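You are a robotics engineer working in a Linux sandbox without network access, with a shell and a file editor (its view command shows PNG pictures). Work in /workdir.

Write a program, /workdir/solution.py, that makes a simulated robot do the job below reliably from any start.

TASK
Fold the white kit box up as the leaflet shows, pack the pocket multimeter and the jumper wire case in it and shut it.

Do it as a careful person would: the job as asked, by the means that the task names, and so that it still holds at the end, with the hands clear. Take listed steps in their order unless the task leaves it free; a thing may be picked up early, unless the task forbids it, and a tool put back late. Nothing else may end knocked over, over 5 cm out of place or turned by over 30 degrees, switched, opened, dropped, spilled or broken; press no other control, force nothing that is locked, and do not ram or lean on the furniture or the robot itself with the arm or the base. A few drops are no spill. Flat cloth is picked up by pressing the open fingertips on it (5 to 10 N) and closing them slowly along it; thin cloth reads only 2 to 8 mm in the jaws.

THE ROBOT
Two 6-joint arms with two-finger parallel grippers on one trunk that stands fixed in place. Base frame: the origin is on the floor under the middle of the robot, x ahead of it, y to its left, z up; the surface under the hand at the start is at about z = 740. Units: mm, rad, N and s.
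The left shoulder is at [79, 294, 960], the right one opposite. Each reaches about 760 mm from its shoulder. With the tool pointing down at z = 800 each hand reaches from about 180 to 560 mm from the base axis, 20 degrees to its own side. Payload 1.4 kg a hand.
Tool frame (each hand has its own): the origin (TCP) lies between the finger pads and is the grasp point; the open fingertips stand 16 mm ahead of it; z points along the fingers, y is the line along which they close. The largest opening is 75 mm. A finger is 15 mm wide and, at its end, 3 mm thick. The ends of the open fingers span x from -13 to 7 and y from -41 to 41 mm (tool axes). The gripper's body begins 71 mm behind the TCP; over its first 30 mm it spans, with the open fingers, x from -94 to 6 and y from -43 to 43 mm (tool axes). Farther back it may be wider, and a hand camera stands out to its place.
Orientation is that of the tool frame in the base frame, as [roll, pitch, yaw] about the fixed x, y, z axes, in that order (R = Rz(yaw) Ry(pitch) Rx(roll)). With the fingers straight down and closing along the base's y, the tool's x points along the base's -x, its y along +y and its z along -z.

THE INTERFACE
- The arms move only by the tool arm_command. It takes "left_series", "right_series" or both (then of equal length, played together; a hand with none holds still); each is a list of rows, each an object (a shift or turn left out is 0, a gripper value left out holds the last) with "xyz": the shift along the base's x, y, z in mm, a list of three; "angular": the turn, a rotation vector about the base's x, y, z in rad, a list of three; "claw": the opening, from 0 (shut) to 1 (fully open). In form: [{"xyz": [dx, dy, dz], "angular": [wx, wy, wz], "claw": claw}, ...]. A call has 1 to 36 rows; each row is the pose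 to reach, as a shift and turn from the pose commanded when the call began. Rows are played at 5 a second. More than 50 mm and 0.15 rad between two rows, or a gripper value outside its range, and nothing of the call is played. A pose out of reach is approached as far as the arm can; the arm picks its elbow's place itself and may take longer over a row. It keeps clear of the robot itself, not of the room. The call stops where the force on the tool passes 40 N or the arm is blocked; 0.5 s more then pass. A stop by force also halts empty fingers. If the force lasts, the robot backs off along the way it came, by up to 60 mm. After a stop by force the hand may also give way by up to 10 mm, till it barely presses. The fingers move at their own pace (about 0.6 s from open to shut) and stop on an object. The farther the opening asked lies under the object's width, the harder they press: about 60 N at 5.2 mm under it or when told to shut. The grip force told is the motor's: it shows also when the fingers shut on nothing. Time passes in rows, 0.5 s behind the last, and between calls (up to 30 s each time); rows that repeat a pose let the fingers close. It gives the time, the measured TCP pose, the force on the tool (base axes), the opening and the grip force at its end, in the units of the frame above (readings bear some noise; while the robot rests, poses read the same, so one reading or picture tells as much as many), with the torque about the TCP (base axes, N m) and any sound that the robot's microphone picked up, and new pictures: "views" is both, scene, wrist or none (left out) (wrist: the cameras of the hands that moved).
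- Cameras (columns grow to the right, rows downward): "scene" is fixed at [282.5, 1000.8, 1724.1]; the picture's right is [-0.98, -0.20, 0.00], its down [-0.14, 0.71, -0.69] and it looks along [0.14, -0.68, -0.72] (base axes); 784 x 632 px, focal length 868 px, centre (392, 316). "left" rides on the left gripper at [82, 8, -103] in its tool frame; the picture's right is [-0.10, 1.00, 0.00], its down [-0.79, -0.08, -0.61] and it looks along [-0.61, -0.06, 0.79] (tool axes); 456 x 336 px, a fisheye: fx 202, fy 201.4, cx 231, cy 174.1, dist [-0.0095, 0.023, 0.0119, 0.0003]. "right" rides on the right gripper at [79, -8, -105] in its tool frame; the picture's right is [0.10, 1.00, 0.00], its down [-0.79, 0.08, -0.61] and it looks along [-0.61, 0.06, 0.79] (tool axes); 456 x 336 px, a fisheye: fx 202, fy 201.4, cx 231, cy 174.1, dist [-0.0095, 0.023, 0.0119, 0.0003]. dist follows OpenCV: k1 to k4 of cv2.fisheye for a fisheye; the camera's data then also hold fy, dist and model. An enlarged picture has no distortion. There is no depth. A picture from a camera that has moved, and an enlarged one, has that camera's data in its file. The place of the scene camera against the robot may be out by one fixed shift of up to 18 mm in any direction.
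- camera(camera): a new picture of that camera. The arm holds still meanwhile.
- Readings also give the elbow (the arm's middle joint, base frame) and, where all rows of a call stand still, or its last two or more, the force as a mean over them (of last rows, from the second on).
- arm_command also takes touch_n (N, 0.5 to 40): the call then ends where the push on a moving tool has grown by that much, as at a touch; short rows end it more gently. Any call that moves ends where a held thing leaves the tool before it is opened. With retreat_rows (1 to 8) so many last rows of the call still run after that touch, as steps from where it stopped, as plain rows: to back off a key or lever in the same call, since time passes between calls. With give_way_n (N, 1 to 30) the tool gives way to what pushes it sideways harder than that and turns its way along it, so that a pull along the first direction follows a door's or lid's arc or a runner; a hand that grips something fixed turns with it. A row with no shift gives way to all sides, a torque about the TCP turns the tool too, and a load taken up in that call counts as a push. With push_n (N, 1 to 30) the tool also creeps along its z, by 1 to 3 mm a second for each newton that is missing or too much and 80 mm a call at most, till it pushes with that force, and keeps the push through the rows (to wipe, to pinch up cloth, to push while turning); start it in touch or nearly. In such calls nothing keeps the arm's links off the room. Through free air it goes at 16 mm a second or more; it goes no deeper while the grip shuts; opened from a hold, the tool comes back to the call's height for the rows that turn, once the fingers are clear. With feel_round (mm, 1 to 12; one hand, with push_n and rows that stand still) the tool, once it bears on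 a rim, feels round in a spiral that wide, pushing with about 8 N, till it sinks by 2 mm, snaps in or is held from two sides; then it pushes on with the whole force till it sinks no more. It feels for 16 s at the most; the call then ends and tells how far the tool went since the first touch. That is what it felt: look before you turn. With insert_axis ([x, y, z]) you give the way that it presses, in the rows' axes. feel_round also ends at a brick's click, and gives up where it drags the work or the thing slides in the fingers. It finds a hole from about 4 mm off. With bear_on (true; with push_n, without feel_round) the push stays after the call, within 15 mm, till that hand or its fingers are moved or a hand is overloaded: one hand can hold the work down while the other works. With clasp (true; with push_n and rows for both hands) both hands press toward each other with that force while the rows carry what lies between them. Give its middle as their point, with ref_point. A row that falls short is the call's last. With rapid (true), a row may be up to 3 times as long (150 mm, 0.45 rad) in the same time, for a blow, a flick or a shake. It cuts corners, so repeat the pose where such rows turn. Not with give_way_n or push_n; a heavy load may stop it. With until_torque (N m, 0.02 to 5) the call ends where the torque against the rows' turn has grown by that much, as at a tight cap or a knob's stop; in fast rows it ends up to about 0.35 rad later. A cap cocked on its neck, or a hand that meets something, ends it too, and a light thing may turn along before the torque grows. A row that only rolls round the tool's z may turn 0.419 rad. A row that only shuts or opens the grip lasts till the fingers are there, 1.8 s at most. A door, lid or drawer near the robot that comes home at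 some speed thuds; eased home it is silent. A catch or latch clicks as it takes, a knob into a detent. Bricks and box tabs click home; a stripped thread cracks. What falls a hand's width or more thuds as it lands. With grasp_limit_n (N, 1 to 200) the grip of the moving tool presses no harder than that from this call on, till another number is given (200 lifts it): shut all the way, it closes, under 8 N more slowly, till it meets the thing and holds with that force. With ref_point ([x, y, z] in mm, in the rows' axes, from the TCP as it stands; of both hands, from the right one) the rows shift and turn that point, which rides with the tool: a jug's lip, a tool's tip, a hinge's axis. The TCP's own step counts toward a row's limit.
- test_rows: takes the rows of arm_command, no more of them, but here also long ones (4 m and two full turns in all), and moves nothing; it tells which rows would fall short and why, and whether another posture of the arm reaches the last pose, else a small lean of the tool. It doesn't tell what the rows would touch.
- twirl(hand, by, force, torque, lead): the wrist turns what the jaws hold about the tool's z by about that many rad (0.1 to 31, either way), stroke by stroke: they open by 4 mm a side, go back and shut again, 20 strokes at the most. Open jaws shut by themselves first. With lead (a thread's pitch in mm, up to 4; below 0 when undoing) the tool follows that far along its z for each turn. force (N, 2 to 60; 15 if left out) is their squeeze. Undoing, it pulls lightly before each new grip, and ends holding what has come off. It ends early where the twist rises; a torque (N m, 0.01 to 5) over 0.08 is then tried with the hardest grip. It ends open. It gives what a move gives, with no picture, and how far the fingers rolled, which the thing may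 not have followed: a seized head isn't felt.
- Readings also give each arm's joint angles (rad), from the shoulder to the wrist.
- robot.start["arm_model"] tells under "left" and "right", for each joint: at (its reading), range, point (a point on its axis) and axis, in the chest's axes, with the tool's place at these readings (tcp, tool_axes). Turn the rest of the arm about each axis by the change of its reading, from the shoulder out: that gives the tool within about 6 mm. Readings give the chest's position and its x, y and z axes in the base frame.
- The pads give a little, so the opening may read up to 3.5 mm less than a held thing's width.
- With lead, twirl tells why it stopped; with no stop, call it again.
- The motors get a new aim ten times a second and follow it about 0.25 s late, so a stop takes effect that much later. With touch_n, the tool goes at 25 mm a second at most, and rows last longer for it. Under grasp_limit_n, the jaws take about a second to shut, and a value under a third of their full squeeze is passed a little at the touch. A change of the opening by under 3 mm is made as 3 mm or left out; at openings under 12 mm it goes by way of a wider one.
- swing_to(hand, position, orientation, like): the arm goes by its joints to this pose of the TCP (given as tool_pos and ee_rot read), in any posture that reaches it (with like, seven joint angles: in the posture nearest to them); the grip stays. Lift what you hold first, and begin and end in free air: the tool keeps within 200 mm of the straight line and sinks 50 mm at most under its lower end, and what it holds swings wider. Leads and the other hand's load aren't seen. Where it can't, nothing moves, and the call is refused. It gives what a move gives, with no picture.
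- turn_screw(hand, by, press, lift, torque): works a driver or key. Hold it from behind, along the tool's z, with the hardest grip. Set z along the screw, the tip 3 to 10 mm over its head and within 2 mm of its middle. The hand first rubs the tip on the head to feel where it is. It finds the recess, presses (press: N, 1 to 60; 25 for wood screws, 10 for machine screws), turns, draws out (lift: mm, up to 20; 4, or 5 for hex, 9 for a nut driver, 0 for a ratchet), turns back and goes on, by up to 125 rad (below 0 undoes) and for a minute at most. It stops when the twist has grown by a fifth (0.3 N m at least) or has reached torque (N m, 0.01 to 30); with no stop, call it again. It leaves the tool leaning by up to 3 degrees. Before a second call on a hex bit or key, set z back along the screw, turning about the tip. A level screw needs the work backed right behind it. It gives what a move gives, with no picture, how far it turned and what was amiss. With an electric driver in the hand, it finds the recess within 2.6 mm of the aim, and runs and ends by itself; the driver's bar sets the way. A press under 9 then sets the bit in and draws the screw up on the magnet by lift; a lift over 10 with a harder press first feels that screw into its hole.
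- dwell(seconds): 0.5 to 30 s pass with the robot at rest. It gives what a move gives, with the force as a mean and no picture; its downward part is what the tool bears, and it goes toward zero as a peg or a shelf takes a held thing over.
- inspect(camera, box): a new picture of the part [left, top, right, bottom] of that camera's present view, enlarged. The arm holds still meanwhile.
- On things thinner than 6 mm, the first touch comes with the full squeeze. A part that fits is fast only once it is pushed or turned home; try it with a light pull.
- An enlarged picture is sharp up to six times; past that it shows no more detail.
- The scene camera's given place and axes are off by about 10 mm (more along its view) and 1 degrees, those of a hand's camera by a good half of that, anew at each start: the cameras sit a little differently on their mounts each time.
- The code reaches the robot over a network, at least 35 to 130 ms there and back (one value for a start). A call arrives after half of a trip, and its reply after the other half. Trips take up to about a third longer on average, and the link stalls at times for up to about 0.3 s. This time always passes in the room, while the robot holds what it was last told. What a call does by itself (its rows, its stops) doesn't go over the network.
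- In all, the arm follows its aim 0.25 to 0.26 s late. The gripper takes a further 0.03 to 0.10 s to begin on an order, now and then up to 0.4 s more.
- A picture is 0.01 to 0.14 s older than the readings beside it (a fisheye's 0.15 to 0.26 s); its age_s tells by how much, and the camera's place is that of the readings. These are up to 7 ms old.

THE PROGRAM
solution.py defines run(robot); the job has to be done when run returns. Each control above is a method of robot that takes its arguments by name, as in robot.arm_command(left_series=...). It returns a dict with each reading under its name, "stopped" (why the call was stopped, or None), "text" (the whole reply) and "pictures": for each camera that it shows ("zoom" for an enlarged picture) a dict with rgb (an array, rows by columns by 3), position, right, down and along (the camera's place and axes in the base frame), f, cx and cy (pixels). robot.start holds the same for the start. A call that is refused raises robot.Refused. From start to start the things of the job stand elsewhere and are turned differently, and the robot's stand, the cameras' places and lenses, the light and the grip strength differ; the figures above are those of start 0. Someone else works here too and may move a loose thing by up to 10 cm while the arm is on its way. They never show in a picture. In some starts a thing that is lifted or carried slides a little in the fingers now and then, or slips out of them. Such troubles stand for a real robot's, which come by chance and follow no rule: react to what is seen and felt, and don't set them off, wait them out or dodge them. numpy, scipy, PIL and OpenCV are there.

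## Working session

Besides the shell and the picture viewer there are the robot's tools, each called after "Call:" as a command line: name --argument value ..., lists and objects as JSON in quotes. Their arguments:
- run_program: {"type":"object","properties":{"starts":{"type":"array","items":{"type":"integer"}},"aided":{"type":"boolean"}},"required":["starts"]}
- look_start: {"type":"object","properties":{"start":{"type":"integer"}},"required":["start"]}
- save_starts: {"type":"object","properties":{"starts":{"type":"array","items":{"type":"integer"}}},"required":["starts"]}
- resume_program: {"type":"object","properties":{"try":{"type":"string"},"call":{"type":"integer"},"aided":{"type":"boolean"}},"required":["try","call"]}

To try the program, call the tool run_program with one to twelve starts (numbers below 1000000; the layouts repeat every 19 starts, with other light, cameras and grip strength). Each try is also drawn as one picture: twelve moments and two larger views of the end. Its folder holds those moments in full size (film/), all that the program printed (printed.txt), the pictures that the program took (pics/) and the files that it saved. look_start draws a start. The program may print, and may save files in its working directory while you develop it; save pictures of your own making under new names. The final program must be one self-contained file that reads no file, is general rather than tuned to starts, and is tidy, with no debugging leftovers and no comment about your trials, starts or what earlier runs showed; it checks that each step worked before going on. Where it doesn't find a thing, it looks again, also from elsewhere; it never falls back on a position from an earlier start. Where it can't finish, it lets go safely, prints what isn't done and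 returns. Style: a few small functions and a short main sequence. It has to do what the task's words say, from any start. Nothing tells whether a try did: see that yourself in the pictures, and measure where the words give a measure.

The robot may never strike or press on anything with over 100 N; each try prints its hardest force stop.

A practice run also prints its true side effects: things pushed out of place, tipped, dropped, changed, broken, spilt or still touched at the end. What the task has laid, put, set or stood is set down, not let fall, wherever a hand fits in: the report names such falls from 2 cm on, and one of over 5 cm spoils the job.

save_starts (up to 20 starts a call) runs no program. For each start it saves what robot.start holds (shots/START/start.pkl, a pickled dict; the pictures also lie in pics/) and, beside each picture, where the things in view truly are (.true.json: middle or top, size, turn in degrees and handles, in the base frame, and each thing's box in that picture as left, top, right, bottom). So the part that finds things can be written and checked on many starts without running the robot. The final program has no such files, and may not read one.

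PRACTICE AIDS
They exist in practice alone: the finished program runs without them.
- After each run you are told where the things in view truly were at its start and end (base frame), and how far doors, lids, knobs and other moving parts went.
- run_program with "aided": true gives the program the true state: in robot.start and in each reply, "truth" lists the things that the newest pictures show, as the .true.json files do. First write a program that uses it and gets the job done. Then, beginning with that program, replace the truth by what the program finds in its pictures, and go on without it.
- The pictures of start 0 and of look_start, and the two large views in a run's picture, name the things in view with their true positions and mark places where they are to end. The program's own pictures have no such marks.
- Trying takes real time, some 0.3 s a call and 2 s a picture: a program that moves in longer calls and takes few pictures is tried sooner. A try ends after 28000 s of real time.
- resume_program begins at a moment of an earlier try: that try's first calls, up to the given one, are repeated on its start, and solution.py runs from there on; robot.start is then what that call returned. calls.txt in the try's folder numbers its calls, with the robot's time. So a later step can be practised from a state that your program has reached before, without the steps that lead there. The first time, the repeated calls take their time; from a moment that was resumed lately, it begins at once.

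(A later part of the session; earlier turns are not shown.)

Call:
run_program --starts '[19,20,21,22,23,25,28,31,33,34,35,36]' --aided true

```text
start 19: the program ran to its end; ended at 1243 s after 610 calls; force stops 1, the hardest at 40 N; side effects: none; picture: runs/093_start19/film.png
truly, at the start (base frame, mm): white kit box middle [355.0, 145.0, 741.0], turned 22.0 degrees; pocket multimeter middle [308.0, -149.0, 751.0], turned 38.0 degrees; white kit box inside top [354.0, 147.0, 743.0], turned 22.0 degrees; jumper wire case middle [461.0, -93.0, 749.0], turned -78.0 degrees; white kit box back wall middle [315.0, 243.0, 741.0], turned to -0.0 degrees (shut 90.0, open 0.0); white kit box right back ear middle [426.0, 288.0, 741.0], turned to 0.0 degrees (shut 90.0, open 0.0); white kit box lid middle [277.0, 335.0, 741.0], turned to -0.0 degrees (shut 90.0, open 0.0); white kit box left back ear middle [204.0, 197.0, 741.0], turned to 0.0 degrees (shut 90.0, open 0.0); white kit box right side middle [466.0, 191.0, 741.0], turned to 0.0 degrees (shut 90.0, open 0.0); white kit box left side middle [244.0, 100.0, 741.0], turned to 0.0 degrees (shut 90.0, open 0.0); white kit box right lid wing middle [377.0, 380.0, 741.0], turned to 0.0 degrees (shut 90.0, open 0.0); white kit box left lid wing middle [174.0, 296.0, 741.0], turned to 0.0 degrees (shut 90.0, open 0.0); white kit box front wall middle [395.0, 48.0, 741.0], turned to -0.0 degrees (shut 90.0, open 0.0); white kit box wall top middle [405.0, 23.0, 741.0], turned to -0.0 degrees (shut 90.0, open 0.0); white kit box lid flap middle [240.0, 424.0, 741.0], turned to 0.0 degrees (shut 90.0, open 0.0); white kit box right front ear middle [507.0, 92.0, 741.0], turned to -0.0 degrees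 (shut 90.0, open 0.0)
truly, at the end (base frame, mm): white kit box middle [385.0, 61.0, 741.0], turned 1.0 degrees; pocket multimeter middle [289.0, -216.0, 751.0], turned 135.0 degrees; white kit box inside top [385.0, 63.0, 743.0], turned 1.0 degrees; jumper wire case middle [383.0, -261.0, 749.0], turned -45.0 degrees; white kit box lid flap middle [381.0, 362.0, 742.0], turned to 0.5 degrees (shut 90.0, open 0.0); white kit box left lid wing middle [273.0, 268.0, 742.0], turned to 0.2 degrees (shut 90.0, open 0.0); white kit box lid middle [383.0, 267.0, 742.0], turned to -0.1 degrees (shut 90.0, open 0.0); white kit box right lid wing middle [477.0, 271.0, 759.0], turned to 83.9 degrees (shut 90.0, open 0.0); white kit box left back ear middle [315.0, 140.0, 764.0], turned to 87.2 degrees (shut 90.0, open 0.0); white kit box back wall middle [384.0, 167.0, 742.0], turned to 0.1 degrees (shut 90.0, open 0.0)
truly, parts that move: white kit box back wall turns from 90 (shut) to 0 (open) degrees: -0 at the start, -0.4 to 1.6 on the way, 0.1 at the end; white kit box right back ear turns from 90 (shut) to 0 (open) degrees: 0 at the start, -39.2 to 149.4 on the way, 86.7 at the end; white kit box lid turns from 90 (shut) to 0 (open) degrees: -0 at the start, -1.5 to 0.2 on the way, -0.1 at the end; white kit box left back ear turns from 90 (shut) to 0 (open) degrees: 0 at the start, -43.6 to 149.1 on the way, 87.2 at the end; white kit box right side turns from 90 (shut) to 0 (open) degrees: 0 at the start, 0 to 151.3 on the way, 90 at the end; white kit box left side turns from 90 (shut) to 0 (open) degrees: 0 at the start, 0 to 152.6 on the way, 91 at the end; white kit box right lid wing turns from 90 (shut) to 0 (open) degrees: 0 at the start, 0 to 172 on the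 way, 83.9 at the end; white kit box left lid wing turns from 90 (shut) to 0 (open) degrees: 0 at the start, 0 to 0.3 on the way, 0.2 at the end
Trying again, as the jaws missed the pocket multimeter.
Stopped, as the right lid wing is not in its place. Not done: folding the box up, packing it, shutting it

start 20: the program ran to its end; ended at 1235 s after 564 calls; force stops 0; side effects: none; picture: runs/093_start20/film.png
truly, at the start (base frame, mm): white kit box middle [266.0, 37.0, 741.0], turned -2.0 degrees; pocket multimeter middle [323.0, -246.0, 751.0], turned -104.0 degrees; white kit box inside top [266.0, 39.0, 743.0], turned -2.0 degrees; jumper wire case middle [484.0, -216.0, 749.0], turned -145.0 degrees; white kit box back wall middle [270.0, 143.0, 741.0], turned to -0.0 degrees (shut 90.0, open 0.0); white kit box right side middle [386.0, 33.0, 741.0], turned to 0.0 degrees (shut 90.0, open 0.0); white kit box front wall middle [262.0, -68.0, 741.0], turned to -0.0 degrees (shut 90.0, open 0.0); white kit box left side middle [146.0, 42.0, 741.0], turned to 0.0 degrees (shut 90.0, open 0.0); white kit box wall top middle [261.0, -95.0, 741.0], turned to -0.0 degrees (shut 90.0, open 0.0); white kit box right back ear middle [390.0, 137.0, 741.0], turned to 0.0 degrees (shut 90.0, open 0.0); white kit box left back ear middle [150.0, 147.0, 741.0], turned to 0.0 degrees (shut 90.0, open 0.0); white kit box right front ear middle [381.0, -75.0, 741.0], turned to -0.0 degrees (shut 90.0, open 0.0); white kit box inner wall middle [260.0, -121.0, 741.0], turned to 0.0 degrees (shut 90.0, open 0.0); white kit box left front ear middle [142.0, -65.0, 741.0], turned to -0.0 degrees (shut 90.0, open 0.0); white kit box lid middle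 [274.0, 242.0, 741.0], turned to 0.0 degrees (shut 90.0, open 0.0); white kit box right lid wing middle [384.0, 241.0, 741.0], turned to 0.0 degrees (shut 90.0, open 0.0)
truly, at the end (base frame, mm): white kit box middle [375.0, 54.0, 741.0], turned 1.0 degrees; pocket multimeter middle [323.0, -246.0, 751.0], turned -104.0 degrees; white kit box inside top [375.0, 56.0, 743.0], turned 1.0 degrees; jumper wire case middle [440.0, -264.0, 749.0], turned 180.0 degrees; white kit box lid flap middle [372.0, 355.0, 742.0], turned to 0.3 degrees (shut 90.0, open 0.0); white kit box left lid wing middle [263.0, 261.0, 742.0], turned to 0.3 degrees (shut 90.0, open 0.0); white kit box lid middle [373.0, 259.0, 742.0], turned to -0.1 degrees (shut 90.0, open 0.0); white kit box right lid wing middle [467.0, 263.0, 759.0], turned to 81.9 degrees (shut 90.0, open 0.0); white kit box left back ear middle [304.0, 133.0, 765.0], turned to 87.3 degrees (shut 90.0, open 0.0); white kit box back wall middle [374.0, 159.0, 742.0], turned to 0.1 degrees (shut 90.0, open 0.0)
truly, parts that move: white kit box back wall turns from 90 (shut) to 0 (open) degrees: -0 at the start, -0.4 to 3 on the way, 0.1 at the end; white kit box right side turns from 90 (shut) to 0 (open) degrees: 0 at the start, 0 to 151.2 on the way, 89.4 at the end; white kit box front wall turns from 90 (shut) to 0 (open) degrees: -0 at the start, -0.4 to 90.7 on the way, 41.7 at the end; white kit box left side turns from 90 (shut) to 0 (open) degrees: 0 at the start, 0 to 151.5 on the way, 89.4 at the end; white kit box wall top turns from 90 (shut) to 0 (open) degrees: -0 at the start, -1.6 to 58.8 on the way, 31.6 at the end; white kit box right back ear turns from 90 (shut) to 0 (open) degrees: 0 at the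 start, -38.7 to 149.1 on the way, 86.5 at the end; white kit box left back ear turns from 90 (shut) to 0 (open) degrees: 0 at the start, -40 to 148.9 on the way, 87.3 at the end; white kit box right front ear turns from 90 (shut) to 0 (open) degrees: -0 at the start, -38.2 to 148.6 on the way, 87.2 at the end
Trying again, as no room to prop the inner wall.
Stopped, as the right lid wing is not in its place. Not done: folding the box up, packing it, shutting it

start 21: the program ran to its end; ended at 1222 s after 612 calls; force stops 0; side effects: none; picture: runs/093_start21/film.png
truly, at the start (base frame, mm): white kit box middle [298.0, 143.0, 741.0], turned 2.0 degrees; pocket multimeter middle [252.0, -182.0, 751.0], turned -140.0 degrees; white kit box inside top [298.0, 145.0, 743.0], turned 2.0 degrees; jumper wire case middle [410.0, -170.0, 749.0], turned -52.0 degrees; white kit box right side middle [418.0, 148.0, 741.0], turned to 0.0 degrees (shut 90.0, open 0.0); white kit box right back ear middle [414.0, 253.0, 741.0], turned to 0.0 degrees (shut 90.0, open 0.0); white kit box back wall middle [294.0, 248.0, 741.0], turned to -0.0 degrees (shut 90.0, open 0.0); white kit box inner wall middle [304.0, -15.0, 741.0], turned to 0.0 degrees (shut 90.0, open 0.0); white kit box right lid wing middle [400.0, 356.0, 741.0], turned to 0.0 degrees (shut 90.0, open 0.0); white kit box right front ear middle [422.0, 41.0, 741.0], turned to -0.0 degrees (shut 90.0, open 0.0); white kit box front wall middle [302.0, 38.0, 741.0], turned to -0.0 degrees (shut 90.0, open 0.0); white kit box lid middle [290.0, 348.0, 741.0], turned to 0.0 degrees (shut 90.0, open 0.0); white kit box wall top middle [303.0, 11.0, 741.0], turned to -0.0 degrees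 (shut 90.0, open 0.0); white kit box left side middle [178.0, 138.0, 741.0], turned to 0.0 degrees (shut 90.0, open 0.0); white kit box left back ear middle [174.0, 243.0, 741.0], turned to 0.0 degrees (shut 90.0, open 0.0); leaflet middle [655.0, 247.0, 873.0], turned -96.0 degrees
truly, at the end (base frame, mm): white kit box middle [378.0, 61.0, 742.0], turned 0.0 degrees; pocket multimeter middle [252.0, -182.0, 751.0], turned -140.0 degrees; white kit box inside top [378.0, 62.0, 743.0], turned 0.0 degrees; jumper wire case middle [380.0, -262.0, 749.0], turned -1.0 degrees; white kit box lid flap middle [378.0, 362.0, 742.0], turned to 0.3 degrees (shut 90.0, open 0.0); white kit box left lid wing middle [268.0, 269.0, 742.0], turned to 0.1 degrees (shut 90.0, open 0.0); white kit box lid middle [378.0, 266.0, 741.0], turned to 0.0 degrees (shut 90.0, open 0.0); white kit box right lid wing middle [472.0, 269.0, 759.0], turned to 83.5 degrees (shut 90.0, open 0.0); white kit box left back ear middle [308.0, 140.0, 765.0], turned to 87.3 degrees (shut 90.0, open 0.0); white kit box back wall middle [378.0, 166.0, 742.0], turned to -0.0 degrees (shut 90.0, open 0.0)
truly, parts that move: white kit box right side turns from 90 (shut) to 0 (open) degrees: 0 at the start, 0 to 151.9 on the way, 89.1 at the end; white kit box right back ear turns from 90 (shut) to 0 (open) degrees: 0 at the start, -41.4 to 149 on the way, 86.6 at the end; white kit box back wall turns from 90 (shut) to 0 (open) degrees: -0 at the start, -0.5 to 1.2 on the way, -0 at the end; white kit box inner wall turns from 90 (shut) to 0 (open) degrees: 0 at the start, 0 to 133.3 on the way, 93.2 at the end; white kit box right lid wing turns from 90 (shut) to 0 (open) degrees: 0 at the start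, 0 to 172 on the way, 83.5 at the end; white kit box right front ear turns from 90 (shut) to 0 (open) degrees: -0 at the start, -41 to 148.7 on the way, 89.6 at the end; white kit box front wall turns from 90 (shut) to 0 (open) degrees: -0 at the start, -1.5 to 90.7 on the way, 89.4 at the end; white kit box lid turns from 90 (shut) to 0 (open) degrees: 0 at the start, -1.2 to 0.2 on the way, 0 at the end
Stopped, as the right lid wing is not in its place. Not done: folding the box up, packing it, shutting it

start 22: the program ran to its end; ended at 913 s after 427 calls; force stops 1, the hardest at 40 N; side effects: none; picture: runs/093_start22/film.png
truly, at the start (base frame, mm): white kit box middle [498.0, 268.0, 741.0], turned -15.0 degrees; pocket multimeter middle [415.0, -128.0, 751.0], turned -148.0 degrees; white kit box inside top [499.0, 270.0, 743.0], turned -15.0 degrees; jumper wire case middle [549.0, -12.0, 749.0], turned 157.0 degrees; white kit box left front ear middle [355.0, 195.0, 741.0], turned to -0.0 degrees (shut 90.0, open 0.0); white kit box left side middle [382.0, 299.0, 741.0], turned to 0.0 degrees (shut 90.0, open 0.0); white kit box front wall middle [471.0, 166.0, 741.0], turned to -0.0 degrees (shut 90.0, open 0.0); white kit box wall top middle [465.0, 140.0, 741.0], turned to -0.0 degrees (shut 90.0, open 0.0); white kit box inner wall middle [458.0, 115.0, 741.0], turned to 0.0 degrees (shut 90.0, open 0.0); white kit box left back ear middle [409.0, 400.0, 741.0], turned to 0.0 degrees (shut 90.0, open 0.0); white kit box back wall middle [525.0, 370.0, 741.0], turned to -0.0 degrees (shut 90.0, open 0.0); white kit box right front ear middle [587.0, 134.0, 741.0], turned to -0.0 degrees (shut 90.0, open 0.0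); white kit box right side middle [614.0, 238.0, 741.0], turned to 0.0 degrees (shut 90.0, open 0.0); white kit box left lid wing middle [445.0, 498.0, 741.0], turned to 0.0 degrees (shut 90.0, open 0.0); white kit box right back ear middle [641.0, 339.0, 741.0], turned to 0.0 degrees (shut 90.0, open 0.0); white kit box lid middle [550.0, 467.0, 741.0], turned to 0.0 degrees (shut 90.0, open 0.0)
truly, at the end (base frame, mm): white kit box middle [398.0, 64.0, 741.0], turned -8.0 degrees; pocket multimeter middle [494.0, -203.0, 751.0], turned 135.0 degrees; white kit box inside top [398.0, 65.0, 743.0], turned -8.0 degrees; jumper wire case middle [355.0, -224.0, 749.0], turned 46.0 degrees; white kit box lid flap middle [441.0, 361.0, 742.0], turned to 0.0 degrees (shut 90.0, open 0.0); white kit box left lid wing middle [319.0, 286.0, 742.0], turned to 0.0 degrees (shut 90.0, open 0.0); white kit box lid middle [427.0, 267.0, 742.0], turned to -0.0 degrees (shut 90.0, open 0.0); white kit box left back ear middle [309.0, 181.0, 765.0], turned to -16.8 degrees (shut 90.0, open 0.0); white kit box back wall middle [413.0, 168.0, 742.0], turned to 0.0 degrees (shut 90.0, open 0.0); white kit box right lid wing middle [537.0, 254.0, 742.0], turned to 0.0 degrees (shut 90.0, open 0.0)
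truly, parts that move: white kit box left front ear turns from 90 (shut) to 0 (open) degrees: -0 at the start, -36.8 to 149 on the way, 87.1 at the end; white kit box left side turns from 90 (shut) to 0 (open) degrees: 0 at the start, 0 to 150.7 on the way, 88.1 at the end; white kit box front wall turns from 90 (shut) to 0 (open) degrees: -0 at the start, -0.1 to 0.9 on the way, 0.1 at the end; white kit box wall top turns from 90 (shut) to 0 (open) degrees: -0 at the start, -0.3 to -0 on the way, -0.2 at the end; white kit box inner wall turns from 90 (shut) to 0 (open) degrees: 0 at the start, 0 to 0.3 on the way, 0.2 at the end; white kit box left back ear turns from 90 (shut) to 0 (open) degrees: 0 at the start, -37.3 to 0.1 on the way, -16.8 at the end; white kit box back wall turns from 90 (shut) to 0 (open) degrees: -0 at the start, -0.9 to 0.2 on the way, 0 at the end; white kit box right front ear turns from 90 (shut) to 0 (open) degrees: -0 at the start, -73.5 to 147.9 on the way, 71.2 at the end
Trying again, as no room to fold the right front ear.
Trying again, as the card does not lie flat in the jaws.
Trying again, as the card does not lie flat in the jaws.
Trying again, as the card does not lie flat in the jaws.
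Trying again, as the card does not lie flat in the jaws.
Trying again, as the card does not lie flat in the jaws.
Stopped, as the left front ear is not in its place. Not done: folding the box up, packing it, shutting it

start 23: the program ran to its end; ended at 1220 s after 580 calls; force stops 1, the hardest at 40 N; side effects: none; picture: runs/093_start23/film.png
truly, at the start (base frame, mm): white kit box middle [493.0, 102.0, 741.0], turned 22.0 degrees; pocket multimeter middle [454.0, -315.0, 751.0], turned 154.0 degrees; white kit box inside top [492.0, 103.0, 743.0], turned 22.0 degrees; jumper wire case middle [720.0, -138.0, 749.0], turned 144.0 degrees; white kit box lid flap middle [381.0, 381.0, 741.0], turned to 0.0 degrees (shut 90.0, open 0.0); white kit box lid middle [417.0, 292.0, 741.0], turned to 0.0 degrees (shut 90.0, open 0.0); white kit box right lid wing middle [518.0, 336.0, 741.0], turned to 0.0 degrees (shut 90.0, open 0.0); white kit box left lid wing middle [313.0, 255.0, 741.0], turned to 0.0 degrees (shut 90.0, open 0.0); white kit box back wall middle [454.0, 200.0, 741.0], turned to -0.0 degrees (shut 90.0, open 0.0); white kit box right back ear middle [565.0, 243.0, 741.0], turned to 0.0 degrees (shut 90.0, open 0.0); white kit box left back ear middle [342.0, 155.0, 741.0], turned to 0.0 degrees (shut 90.0, open 0.0)
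truly, at the end (base frame, mm): white kit box middle [385.0, 53.0, 741.0], turned -6.0 degrees; pocket multimeter middle [454.0, -315.0, 751.0], turned 154.0 degrees; white kit box inside top [386.0, 54.0, 743.0], turned -6.0 degrees; jumper wire case middle [720.0, -138.0, 749.0], turned 144.0 degrees; white kit box lid flap middle [417.0, 352.0, 742.0], turned to 0.4 degrees (shut 90.0, open 0.0); white kit box left lid wing middle [298.0, 271.0, 742.0], turned to 0.3 degrees (shut 90.0, open 0.0); white kit box lid middle [407.0, 257.0, 742.0], turned to -0.1 degrees (shut 90.0, open 0.0); white kit box right lid wing middle [501.0, 250.0, 759.0], turned to 83.9 degrees (shut 90.0, open 0.0); white kit box left back ear middle [324.0, 139.0, 765.0], turned to 87.1 degrees (shut 90.0, open 0.0); white kit box back wall middle [396.0, 158.0, 742.0], turned to 0.1 degrees (shut 90.0, open 0.0)
truly, parts that move: white kit box lid flap turns from 90 (shut) to 0 (open) degrees: 0 at the start, 0 to 0.5 on the way, 0.4 at the end; white kit box lid turns from 90 (shut) to 0 (open) degrees: 0 at the start, -2.8 to 0.3 on the way, -0.1 at the end; white kit box right lid wing turns from 90 (shut) to 0 (open) degrees: 0 at the start, 0 to 172 on the way, 83.9 at the end; white kit box left lid wing turns from 90 (shut) to 0 (open) degrees: 0 at the start, 0 to 0.3 on the way, 0.3 at the end; white kit box back wall turns from 90 (shut) to 0 (open) degrees: -0 at the start, -1 to 2.9 on the way, 0.1 at the end; white kit box right back ear turns from 90 (shut) to 0 (open) degrees: 0 at the start, -76.8 to 149.7 on the way, 87.3 at the end; white kit box left back ear turns from 90 (shut) to 0 (open) degrees: 0 at the start, -41 to 148.9 on the way, 87.1 at the end; white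 kit box left side turns from 90 (shut) to 0 (open) degrees: 0 at the start, 0 to 151.8 on the way, 90.3 at the end
Stopped, as the right lid wing is not in its place. Not done: folding the box up, packing it, shutting it

start 25: the program ran to its end; ended at 1929 s after 943 calls; force stops 0; side effects: none; picture: runs/093_start25/film.png
truly, at the start (base frame, mm): white kit box middle [284.0, 235.0, 741.0], turned 7.0 degrees; pocket multimeter middle [552.0, -140.0, 751.0], turned 7.0 degrees; white kit box inside top [284.0, 236.0, 743.0], turned 7.0 degrees; jumper wire case middle [320.0, -125.0, 749.0], turned -85.0 degrees; white kit box right side middle [403.0, 249.0, 741.0], turned to 0.0 degrees (shut 90.0, open 0.0); white kit box front wall middle [296.0, 130.0, 741.0], turned to -0.0 degrees (shut 90.0, open 0.0); white kit box right front ear middle [416.0, 143.0, 741.0], turned to -0.0 degrees (shut 90.0, open 0.0); white kit box wall top middle [300.0, 104.0, 741.0], turned to -0.0 degrees (shut 90.0, open 0.0); white kit box back wall middle [271.0, 339.0, 741.0], turned to -0.0 degrees (shut 90.0, open 0.0); white kit box inner wall middle [303.0, 77.0, 741.0], turned to 0.0 degrees (shut 90.0, open 0.0); white kit box right back ear middle [390.0, 353.0, 741.0], turned to 0.0 degrees (shut 90.0, open 0.0); white kit box left side middle [164.0, 220.0, 741.0], turned to 0.0 degrees (shut 90.0, open 0.0); white kit box left front ear middle [178.0, 114.0, 741.0], turned to -0.0 degrees (shut 90.0, open 0.0); white kit box left back ear middle [152.0, 324.0, 741.0], turned to 0.0 degrees (shut 90.0, open 0.0); white kit box lid middle [259.0, 438.0, 741.0], turned to 0.0 degrees (shut 90.0, open 0.0); white kit box right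 lid wing middle [368.0, 455.0, 741.0], turned to 0.0 degrees (shut 90.0, open 0.0)
truly, at the end (base frame, mm): white kit box middle [381.0, 42.0, 741.0], turned -3.0 degrees; pocket multimeter middle [421.0, 44.0, 754.0], turned -2.0 degrees; white kit box inside top [381.0, 44.0, 743.0], turned -3.0 degrees; jumper wire case middle [340.0, 49.0, 752.0], turned -3.0 degrees; white kit box lid flap middle [384.0, 98.0, 942.0], turned to -8.7 degrees (shut 90.0, open 0.0); white kit box lid middle [386.0, 127.0, 851.0], turned to 57.3 degrees (shut 90.0, open 0.0); white kit box left lid wing middle [292.0, 114.0, 848.0], turned to 87.7 degrees (shut 90.0, open 0.0); white kit box left back ear middle [315.0, 125.0, 765.0], turned to 87.4 degrees (shut 90.0, open 0.0); white kit box back wall middle [386.0, 138.0, 760.0], turned to 52.1 degrees (shut 90.0, open 0.0); white kit box right lid wing middle [477.0, 104.0, 848.0], turned to 87.7 degrees (shut 90.0, open 0.0)
truly, parts that move: white kit box right side turns from 90 (shut) to 0 (open) degrees: 0 at the start, 0 to 149.3 on the way, 88.7 at the end; white kit box front wall turns from 90 (shut) to 0 (open) degrees: -0 at the start, -0.3 to 90.7 on the way, 16.5 at the end; white kit box right front ear turns from 90 (shut) to 0 (open) degrees: -0 at the start, -31.4 to 148.5 on the way, 79.8 at the end; white kit box wall top turns from 90 (shut) to 0 (open) degrees: -0 at the start, -1.6 to 57.7 on the way, 27.1 at the end; white kit box back wall turns from 90 (shut) to 0 (open) degrees: -0 at the start, -1.2 to 90.5 on the way, 52.1 at the end; white kit box inner wall turns from 90 (shut) to 0 (open) degrees: 0 at the start, 0 to 134.1 on the way, 66.3 at the end; white kit box right back ear turns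 from 90 (shut) to 0 (open) degrees: 0 at the start, -31.9 to 149.5 on the way, 87.7 at the end; white kit box left side turns from 90 (shut) to 0 (open) degrees: 0 at the start, 0 to 149.4 on the way, 88.8 at the end
Trying again, as no room to prop the inner wall.
Stopped, as the box is not to be seen. Not done: shutting it

start 28: the program ran to its end; ended at 1779 s after 876 calls; force stops 1, the hardest at 41 N; side effects: none; picture: runs/093_start28/film.png
truly, at the start (base frame, mm): white kit box middle [429.0, -24.0, 741.0], turned -28.0 degrees; pocket multimeter middle [461.0, -344.0, 751.0], turned -59.0 degrees; white kit box inside top [430.0, -22.0, 743.0], turned -28.0 degrees; jumper wire case middle [648.0, -174.0, 749.0], turned 82.0 degrees; white kit box left side middle [323.0, 33.0, 741.0], turned to 0.0 degrees (shut 90.0, open 0.0); white kit box left front ear middle [272.0, -62.0, 741.0], turned to -0.0 degrees (shut 90.0, open 0.0); white kit box left back ear middle [372.0, 125.0, 741.0], turned to 0.0 degrees (shut 90.0, open 0.0); white kit box inner wall middle [354.0, -164.0, 741.0], turned to 0.0 degrees (shut 90.0, open 0.0); white kit box wall top middle [367.0, -141.0, 741.0], turned to -0.0 degrees (shut 90.0, open 0.0); white kit box front wall middle [379.0, -117.0, 741.0], turned to -0.0 degrees (shut 90.0, open 0.0); white kit box back wall middle [478.0, 69.0, 741.0], turned to -0.0 degrees (shut 90.0, open 0.0); white kit box right front ear middle [484.0, -175.0, 741.0], turned to -0.0 degrees (shut 90.0, open 0.0); white kit box left lid wing middle [429.0, 212.0, 741.0], turned to 0.0 degrees (shut 90.0, open 0.0); white kit box lid middle [525.0, 157.0, 741.0], turned to 0.0 degrees (shut 90.0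, open 0.0); white kit box right side middle [535.0, -80.0, 741.0], turned to 0.0 degrees (shut 90.0, open 0.0); white kit box right back ear middle [584.0, 12.0, 741.0], turned to 0.0 degrees (shut 90.0, open 0.0)
truly, at the end (base frame, mm): 
truly, parts that move: white kit box left side turns from 90 (shut) to 0 (open) degrees: 0 at the start, 0 to 152 on the way, 90 at the end; white kit box left front ear turns from 90 (shut) to 0 (open) degrees: -0 at the start, -41.1 to 148.8 on the way, 89.6 at the end; white kit box left back ear turns from 90 (shut) to 0 (open) degrees: 0 at the start, -41.6 to 149.1 on the way, 89.4 at the end; white kit box inner wall turns from 90 (shut) to 0 (open) degrees: 0 at the start, 0 to 138.8 on the way, 104.4 at the end; white kit box wall top turns from 90 (shut) to 0 (open) degrees: -0 at the start, -1.5 to 80.6 on the way, 74.4 at the end; white kit box front wall turns from 90 (shut) to 0 (open) degrees: -0 at the start, -4.1 to 90.6 on the way, 89.6 at the end; white kit box back wall turns from 90 (shut) to 0 (open) degrees: -0 at the start, -0.7 to 91.3 on the way, 87.3 at the end; white kit box right front ear turns from 90 (shut) to 0 (open) degrees: -0 at the start, -76.6 to 147.9 on the way, 89.6 at the end
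Trying again, as the left hand is held up.
The box is folded up, packed and shut.

start 31: the program ran to its end; ended at 1677 s after 843 calls; force stops 2, the hardest at 41 N; side effects: none; picture: runs/093_start31/film.png
truly, at the start (base frame, mm): white kit box middle [396.0, 5.0, 741.0], turned -17.0 degrees; pocket multimeter middle [362.0, -304.0, 751.0], turned 4.0 degrees; white kit box inside top [396.0, 7.0, 743.0], turned -17.0 degrees; jumper wire case middle [537.0, -260.0, 749.0], turned -156.0 degrees; white kit box left lid wing middle [352.0, 236.0, 741.0], turned to 0.0 degrees (shut 90.0, open 0.0); white kit box lid flap middle [484.0, 292.0, 741.0], turned to 0.0 degrees (shut 90.0, open 0.0); white kit box inner wall middle [349.0, -147.0, 741.0], turned to 0.0 degrees (shut 90.0, open 0.0); white kit box wall top middle [357.0, -121.0, 741.0], turned to -0.0 degrees (shut 90.0, open 0.0); white kit box front wall middle [365.0, -96.0, 741.0], turned to -0.0 degrees (shut 90.0, open 0.0); white kit box lid middle [456.0, 201.0, 741.0], turned to 0.0 degrees (shut 90.0, open 0.0); white kit box left back ear middle [312.0, 140.0, 741.0], turned to 0.0 degrees (shut 90.0, open 0.0); white kit box left front ear middle [250.0, -63.0, 741.0], turned to -0.0 degrees (shut 90.0, open 0.0); white kit box right front ear middle [479.0, -133.0, 741.0], turned to -0.0 degrees (shut 90.0, open 0.0); white kit box back wall middle [427.0, 106.0, 741.0], turned to -0.0 degrees (shut 90.0, open 0.0); white kit box right lid wing middle [562.0, 172.0, 741.0], turned to 0.0 degrees (shut 90.0, open 0.0); white kit box left side middle [281.0, 40.0, 741.0], turned to 0.0 degrees (shut 90.0, open 0.0)
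truly, at the end (base frame, mm): white kit box middle [381.0, 45.0, 741.0], turned -1.0 degrees; white kit box inside top [381.0, 46.0, 743.0], turned -1.0 degrees; white kit box back wall middle [383.0, 127.0, 765.0], turned to 87.4 degrees (shut 90.0, open 0.0)
truly, parts that move: white kit box left lid wing turns from 90 (shut) to 0 (open) degrees: 0 at the start, 0 to 172 on the way, 87.8 at the end; white kit box lid flap turns from 90 (shut) to 0 (open) degrees: 0 at the start, 0 to 128 on the way, 86.8 at the end; white kit box inner wall turns from 90 (shut) to 0 (open) degrees: 0 at the start, 0 to 139.5 on the way, 103.2 at the end; white kit box wall top turns from 90 (shut) to 0 (open) degrees: -0 at the start, -1.6 to 83.1 on the way, 75.6 at the end; white kit box front wall turns from 90 (shut) to 0 (open) degrees: -0 at the start, -2 to 90.7 on the way, 89.6 at the end; white kit box lid turns from 90 (shut) to 0 (open) degrees: 0 at the start, -2 to 92.9 on the way, 92.9 at the end; white kit box left back ear turns from 90 (shut) to 0 (open) degrees: 0 at the start, -74.4 to 148.5 on the way, 89.4 at the end; white kit box left front ear turns from 90 (shut) to 0 (open) degrees: -0 at the start, -74.4 to 146.4 on the way, 89.6 at the end
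The box is folded up, packed and shut.

start 33: the program ran to its end; ended at 891 s after 561 calls; force stops 0; side effects: none; picture: runs/093_start33/film.png
truly, at the start (base frame, mm): white kit box middle [322.0, 163.0, 741.0], turned 22.0 degrees; pocket multimeter middle [340.0, -173.0, 751.0], turned 18.0 degrees; white kit box inside top [322.0, 165.0, 743.0], turned 22.0 degrees; jumper wire case middle [517.0, -74.0, 749.0], turned -178.0 degrees; white kit box left side middle [211.0, 117.0, 741.0], turned to 0.0 degrees (shut 90.0, open 0.0); white kit box front wall middle [363.0, 66.0, 741.0], turned to -0.0 degrees (shut 90.0, open 0.0); white kit box back wall middle [282.0, 261.0, 741.0], turned to -0.0 degrees (shut 90.0, open 0.0); white kit box wall top middle [373.0, 41.0, 741.0], turned to -0.0 degrees (shut 90.0, open 0.0); white kit box right side middle [433.0, 209.0, 741.0], turned to 0.0 degrees (shut 90.0, open 0.0); white kit box left front ear middle [253.0, 18.0, 741.0], turned to -0.0 degrees (shut 90.0, open 0.0); white kit box left back ear middle [172.0, 214.0, 741.0], turned to 0.0 degrees (shut 90.0, open 0.0); white kit box inner wall middle [383.0, 17.0, 741.0], turned to 0.0 degrees (shut 90.0, open 0.0); white kit box right front ear middle [474.0, 110.0, 741.0], turned to -0.0 degrees (shut 90.0, open 0.0); white kit box right back ear middle [393.0, 306.0, 741.0], turned to 0.0 degrees (shut 90.0, open 0.0); white kit box lid middle [244.0, 353.0, 741.0], turned to 0.0 degrees (shut 90.0, open 0.0); white kit box left lid wing middle [141.0, 314.0, 741.0], turned to 0.0 degrees (shut 90.0, open 0.0)
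truly, at the end (base frame, mm): white kit box middle [365.0, 58.0, 742.0], turned 4.0 degrees; pocket multimeter middle [303.0, -240.0, 751.0], turned -47.0 degrees; white kit box inside top [365.0, 60.0, 743.0], turned 4.0 degrees; jumper wire case middle [402.0, -279.0, 749.0], turned 137.0 degrees; white kit box lid flap middle [342.0, 358.0, 741.0], turned to 0.0 degrees (shut 90.0, open 0.0); white kit box lid middle [350.0, 263.0, 741.0], turned to 0.0 degrees (shut 90.0, open 0.0); white kit box left lid wing middle [240.0, 257.0, 742.0], turned to 0.0 degrees (shut 90.0, open 0.0); white kit box right lid wing middle [459.0, 274.0, 742.0], turned to 0.0 degrees (shut 90.0, open 0.0); white kit box back wall middle [357.0, 163.0, 741.0], turned to 0.0 degrees (shut 90.0, open 0.0); white kit box left back ear middle [238.0, 153.0, 742.0], turned to 0.1 degrees (shut 90.0, open 0.0); leaflet middle [614.0, 230.0, 873.0], turned -97.0 degrees; white kit box right back ear middle [470.0, 165.0, 766.0], turned to -40.4 degrees (shut 90.0, open 0.0)
truly, parts that move: white kit box left side turns from 90 (shut) to 0 (open) degrees: 0 at the start, 0 to 0 on the way, 0 at the end; white kit box front wall turns from 90 (shut) to 0 (open) degrees: -0 at the start, -0 to 0.3 on the way, 0 at the end; white kit box back wall turns from 90 (shut) to 0 (open) degrees: -0 at the start, -0.5 to 0.2 on the way, 0 at the end; white kit box wall top turns from 90 (shut) to 0 (open) degrees: -0 at the start, -0.1 to -0 on the way, -0.1 at the end; white kit box right side turns from 90 (shut) to 0 (open) degrees: 0 at the start, 0 to 159.5 on the way, 94 at the end; white kit box left front ear turns from 90 (shut) to 0 (open) degrees: -0 at the start, -0 to 0.3 on the way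, 0.3 at the end; white kit box left back ear turns from 90 (shut) to 0 (open) degrees: 0 at the start, 0 to 0.2 on the way, 0.1 at the end; white kit box inner wall turns from 90 (shut) to 0 (open) degrees: 0 at the start, 0 to 0.1 on the way, 0.1 at the end
Trying again, as the left side lies too low to be taken.
Trying again, as the left side lies too low to be taken.
Trying again, as the left side lies too low to be taken.
Trying again, as the left side lies too low to be taken.
Trying again, as the left side lies too low to be taken.
Trying again, as the left side lies too low to be taken.
Stopped, as the left side is not in its place. Not done: folding the box up, packing it, shutting it

start 34: the program ran to its end; ended at 1893 s after 1009 calls; force stops 1, the hardest at 42 N; side effects: none; picture: runs/093_start34/film.png
truly, at the start (base frame, mm): white kit box middle [408.0, 105.0, 741.0], turned 5.0 degrees; pocket multimeter middle [339.0, -268.0, 751.0], turned -165.0 degrees; white kit box inside top [408.0, 107.0, 743.0], turned 5.0 degrees; jumper wire case middle [467.0, -211.0, 749.0], turned 131.0 degrees; white kit box lid flap middle [383.0, 405.0, 741.0], turned to 0.0 degrees (shut 90.0, open 0.0); white kit box left lid wing middle [281.0, 304.0, 741.0], turned to 0.0 degrees (shut 90.0, open 0.0); white kit box inner wall middle [421.0, -53.0, 741.0], turned to 0.0 degrees (shut 90.0, open 0.0); white kit box wall top middle [419.0, -26.0, 741.0], turned to -0.0 degrees (shut 90.0, open 0.0); white kit box lid middle [391.0, 310.0, 741.0], turned to 0.0 degrees (shut 90.0, open 0.0); white kit box left front ear middle [297.0, -12.0, 741.0], turned to -0.0 degrees (shut 90.0, open 0.0); white kit box front wall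 middle [417.0, 0.0, 741.0], turned to -0.0 degrees (shut 90.0, open 0.0); white kit box left back ear middle [280.0, 200.0, 741.0], turned to 0.0 degrees (shut 90.0, open 0.0); white kit box right lid wing middle [501.0, 322.0, 741.0], turned to 0.0 degrees (shut 90.0, open 0.0); white kit box back wall middle [399.0, 210.0, 741.0], turned to -0.0 degrees (shut 90.0, open 0.0); white kit box right front ear middle [537.0, 8.0, 741.0], turned to -0.0 degrees (shut 90.0, open 0.0); white kit box left side middle [288.0, 95.0, 741.0], turned to 0.0 degrees (shut 90.0, open 0.0)
truly, at the end (base frame, mm): white kit box middle [385.0, 34.0, 741.0], turned 1.0 degrees
truly, parts that move: white kit box lid flap turns from 90 (shut) to 0 (open) degrees: 0 at the start, 0 to 126.7 on the way, 87.1 at the end; white kit box left lid wing turns from 90 (shut) to 0 (open) degrees: 0 at the start, 0 to 172 on the way, 87.8 at the end; white kit box inner wall turns from 90 (shut) to 0 (open) degrees: 0 at the start, 0 to 138.6 on the way, 97.9 at the end; white kit box wall top turns from 90 (shut) to 0 (open) degrees: -0 at the start, -1.4 to 92.6 on the way, 81.1 at the end; white kit box lid turns from 90 (shut) to 0 (open) degrees: 0 at the start, -1.4 to 92.7 on the way, 92.4 at the end; white kit box left front ear turns from 90 (shut) to 0 (open) degrees: -0 at the start, -30.7 to 149.2 on the way, 89.6 at the end; white kit box front wall turns from 90 (shut) to 0 (open) degrees: -0 at the start, -3.4 to 90.6 on the way, 89.5 at the end; white kit box left back ear turns from 90 (shut) to 0 (open) degrees: 0 at the start, -31.3 to 149.6 on the way, 89.4 at the end
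Trying again, as the left hand is held up.
The box is folded up, packed and shut.

start 35: the program ran to its end; ended at 1207 s after 588 calls; force stops 0; side effects: none; picture: runs/093_start35/film.png
truly, at the start (base frame, mm): white kit box middle [308.0, -52.0, 741.0], turned 7.0 degrees; pocket multimeter middle [348.0, -291.0, 751.0], turned -169.0 degrees; white kit box inside top [308.0, -50.0, 743.0], turned 7.0 degrees; jumper wire case middle [559.0, -181.0, 749.0], turned 60.0 degrees; white kit box back wall middle [295.0, 53.0, 741.0], turned to -0.0 degrees (shut 90.0, open 0.0); white kit box left back ear middle [176.0, 37.0, 741.0], turned to 0.0 degrees (shut 90.0, open 0.0); white kit box lid middle [283.0, 152.0, 741.0], turned to 0.0 degrees (shut 90.0, open 0.0); white kit box left lid wing middle [173.0, 141.0, 741.0], turned to 0.0 degrees (shut 90.0, open 0.0); white kit box left side middle [189.0, -67.0, 741.0], turned to 0.0 degrees (shut 90.0, open 0.0); white kit box inner wall middle [327.0, -209.0, 741.0], turned to 0.0 degrees (shut 90.0, open 0.0); white kit box right back ear middle [414.0, 67.0, 741.0], turned to 0.0 degrees (shut 90.0, open 0.0); white kit box wall top middle [324.0, -183.0, 741.0], turned to -0.0 degrees (shut 90.0, open 0.0); white kit box front wall middle [321.0, -156.0, 741.0], turned to -0.0 degrees (shut 90.0, open 0.0); white kit box right lid wing middle [392.0, 168.0, 741.0], turned to 0.0 degrees (shut 90.0, open 0.0); white kit box left front ear middle [202.0, -173.0, 741.0], turned to -0.0 degrees (shut 90.0, open 0.0); white kit box right side middle [427.0, -37.0, 741.0], turned to 0.0 degrees (shut 90.0, open 0.0)
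truly, at the end (base frame, mm): white kit box middle [384.0, 53.0, 741.0], turned -1.0 degrees; pocket multimeter middle [388.0, -301.0, 751.0], turned 90.0 degrees; white kit box inside top [384.0, 55.0, 743.0], turned -1.0 degrees; jumper wire case middle [559.0, -181.0, 749.0], turned 60.0 degrees; white kit box lid flap middle [389.0, 354.0, 742.0], turned to 0.4 degrees (shut 90.0, open 0.0); white kit box left lid wing middle [277.0, 263.0, 742.0], turned to 0.2 degrees (shut 90.0, open 0.0); white kit box lid middle [387.0, 258.0, 742.0], turned to -0.1 degrees (shut 90.0, open 0.0); white kit box right lid wing middle [482.0, 259.0, 759.0], turned to 83.3 degrees (shut 90.0, open 0.0); white kit box left back ear middle [315.0, 133.0, 765.0], turned to 87.7 degrees (shut 90.0, open 0.0); white kit box back wall middle [386.0, 158.0, 742.0], turned to 0.1 degrees (shut 90.0, open 0.0)
truly, parts that move: white kit box back wall turns from 90 (shut) to 0 (open) degrees: -0 at the start, -0.2 to 1.5 on the way, 0.1 at the end; white kit box left back ear turns from 90 (shut) to 0 (open) degrees: 0 at the start, -32.4 to 149.6 on the way, 87.7 at the end; white kit box lid turns from 90 (shut) to 0 (open) degrees: 0 at the start, -1.7 to 0.2 on the way, -0.1 at the end; white kit box left lid wing turns from 90 (shut) to 0 (open) degrees: 0 at the start, 0 to 0.3 on the way, 0.2 at the end; white kit box left side turns from 90 (shut) to 0 (open) degrees: 0 at the start, 0 to 149.4 on the way, 90.4 at the end; white kit box inner wall turns from 90 (shut) to 0 (open) degrees: 0 at the start, -0.1 to 133.5 on the way, 100.9 at the end; white kit box right back ear turns from 90 (shut) to 0 (open) degrees: 0 at the start, -33.5 to 149 on the way, 86.5 at the end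; white kit box wall top turns from 90 (shut) to 0 (open) degrees: -0 at the start, -1.6 to 80.7 on the way, 78 at the end
Stopped, as the right lid wing is not in its place. Not done: folding the box up, packing it, shutting it

start 36: the program ran to its end; ended at 1135 s after 555 calls; force stops 0; side effects: none; picture: runs/093_start36/film.png
truly, at the start (base frame, mm): white kit box middle [331.0, 142.0, 741.0], turned 9.0 degrees; pocket multimeter middle [457.0, -237.0, 751.0], turned 149.0 degrees; white kit box inside top [331.0, 144.0, 743.0], turned 9.0 degrees; jumper wire case middle [509.0, -82.0, 749.0], turned -50.0 degrees; white kit box left side middle [213.0, 123.0, 741.0], turned to 0.0 degrees (shut 90.0, open 0.0); white kit box back wall middle [315.0, 246.0, 741.0], turned to -0.0 degrees (shut 90.0, open 0.0); white kit box left back ear middle [196.0, 227.0, 741.0], turned to 0.0 degrees (shut 90.0, open 0.0); white kit box front wall middle [348.0, 38.0, 741.0], turned to -0.0 degrees (shut 90.0, open 0.0); white kit box wall top middle [352.0, 12.0, 741.0], turned to -0.0 degrees (shut 90.0, open 0.0); white kit box right side middle [450.0, 161.0, 741.0], turned to 0.0 degrees (shut 90.0, open 0.0); white kit box left front ear middle [230.0, 17.0, 741.0], turned to -0.0 degrees (shut 90.0, open 0.0); white kit box right back ear middle [433.0, 265.0, 741.0], turned to 0.0 degrees (shut 90.0, open 0.0); white kit box inner wall middle [357.0, -14.0, 741.0], turned to 0.0 degrees (shut 90.0, open 0.0); white kit box lid middle [299.0, 345.0, 741.0], turned to 0.0 degrees (shut 90.0, open 0.0); white kit box right front ear middle [467.0, 55.0, 741.0], turned to -0.0 degrees (shut 90.0, open 0.0); white kit box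 left lid wing middle [190.0, 331.0, 741.0], turned to 0.0 degrees (shut 90.0, open 0.0)
truly, at the end (base frame, mm): white kit box middle [386.0, 50.0, 742.0], turned 2.0 degrees; pocket multimeter middle [457.0, -237.0, 751.0], turned 149.0 degrees; white kit box inside top [386.0, 52.0, 743.0], turned 2.0 degrees; jumper wire case middle [346.0, -303.0, 749.0], turned -135.0 degrees; white kit box lid flap middle [373.0, 351.0, 742.0], turned to 0.3 degrees (shut 90.0, open 0.0); white kit box left lid wing middle [267.0, 254.0, 742.0], turned to 0.2 degrees (shut 90.0, open 0.0); white kit box lid middle [377.0, 255.0, 741.0], turned to 0.1 degrees (shut 90.0, open 0.0); white kit box right lid wing middle [471.0, 262.0, 759.0], turned to 84.4 degrees (shut 90.0, open 0.0); white kit box left back ear middle [312.0, 127.0, 766.0], turned to 86.5 degrees (shut 90.0, open 0.0); white kit box back wall middle [382.0, 155.0, 742.0], turned to -0.1 degrees (shut 90.0, open 0.0)
truly, parts that move: white kit box left side turns from 90 (shut) to 0 (open) degrees: 0 at the start, 0 to 150 on the way, 88.8 at the end; white kit box back wall turns from 90 (shut) to 0 (open) degrees: -0 at the start, -0.5 to 1.8 on the way, -0.1 at the end; white kit box left back ear turns from 90 (shut) to 0 (open) degrees: 0 at the start, -34.5 to 148.6 on the way, 86.5 at the end; white kit box front wall turns from 90 (shut) to 0 (open) degrees: -0 at the start, -0.3 to 90.7 on the way, 89.5 at the end; white kit box wall top turns from 90 (shut) to 0 (open) degrees: -0 at the start, -1.5 to 81.5 on the way, 79.3 at the end; white kit box right side turns from 90 (shut) to 0 (open) degrees: 0 at the start, 0 to 150 on the way, 88.7 at the end; white kit box left front ear turns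 from 90 (shut) to 0 (open) degrees: -0 at the start, -34 to 148.9 on the way, 89.6 at the end; white kit box right back ear turns from 90 (shut) to 0 (open) degrees: 0 at the start, -34.4 to 149.1 on the way, 86.9 at the end
Stopped, as the right lid wing is not in its place. Not done: folding the box up, packing it, shutting it
```

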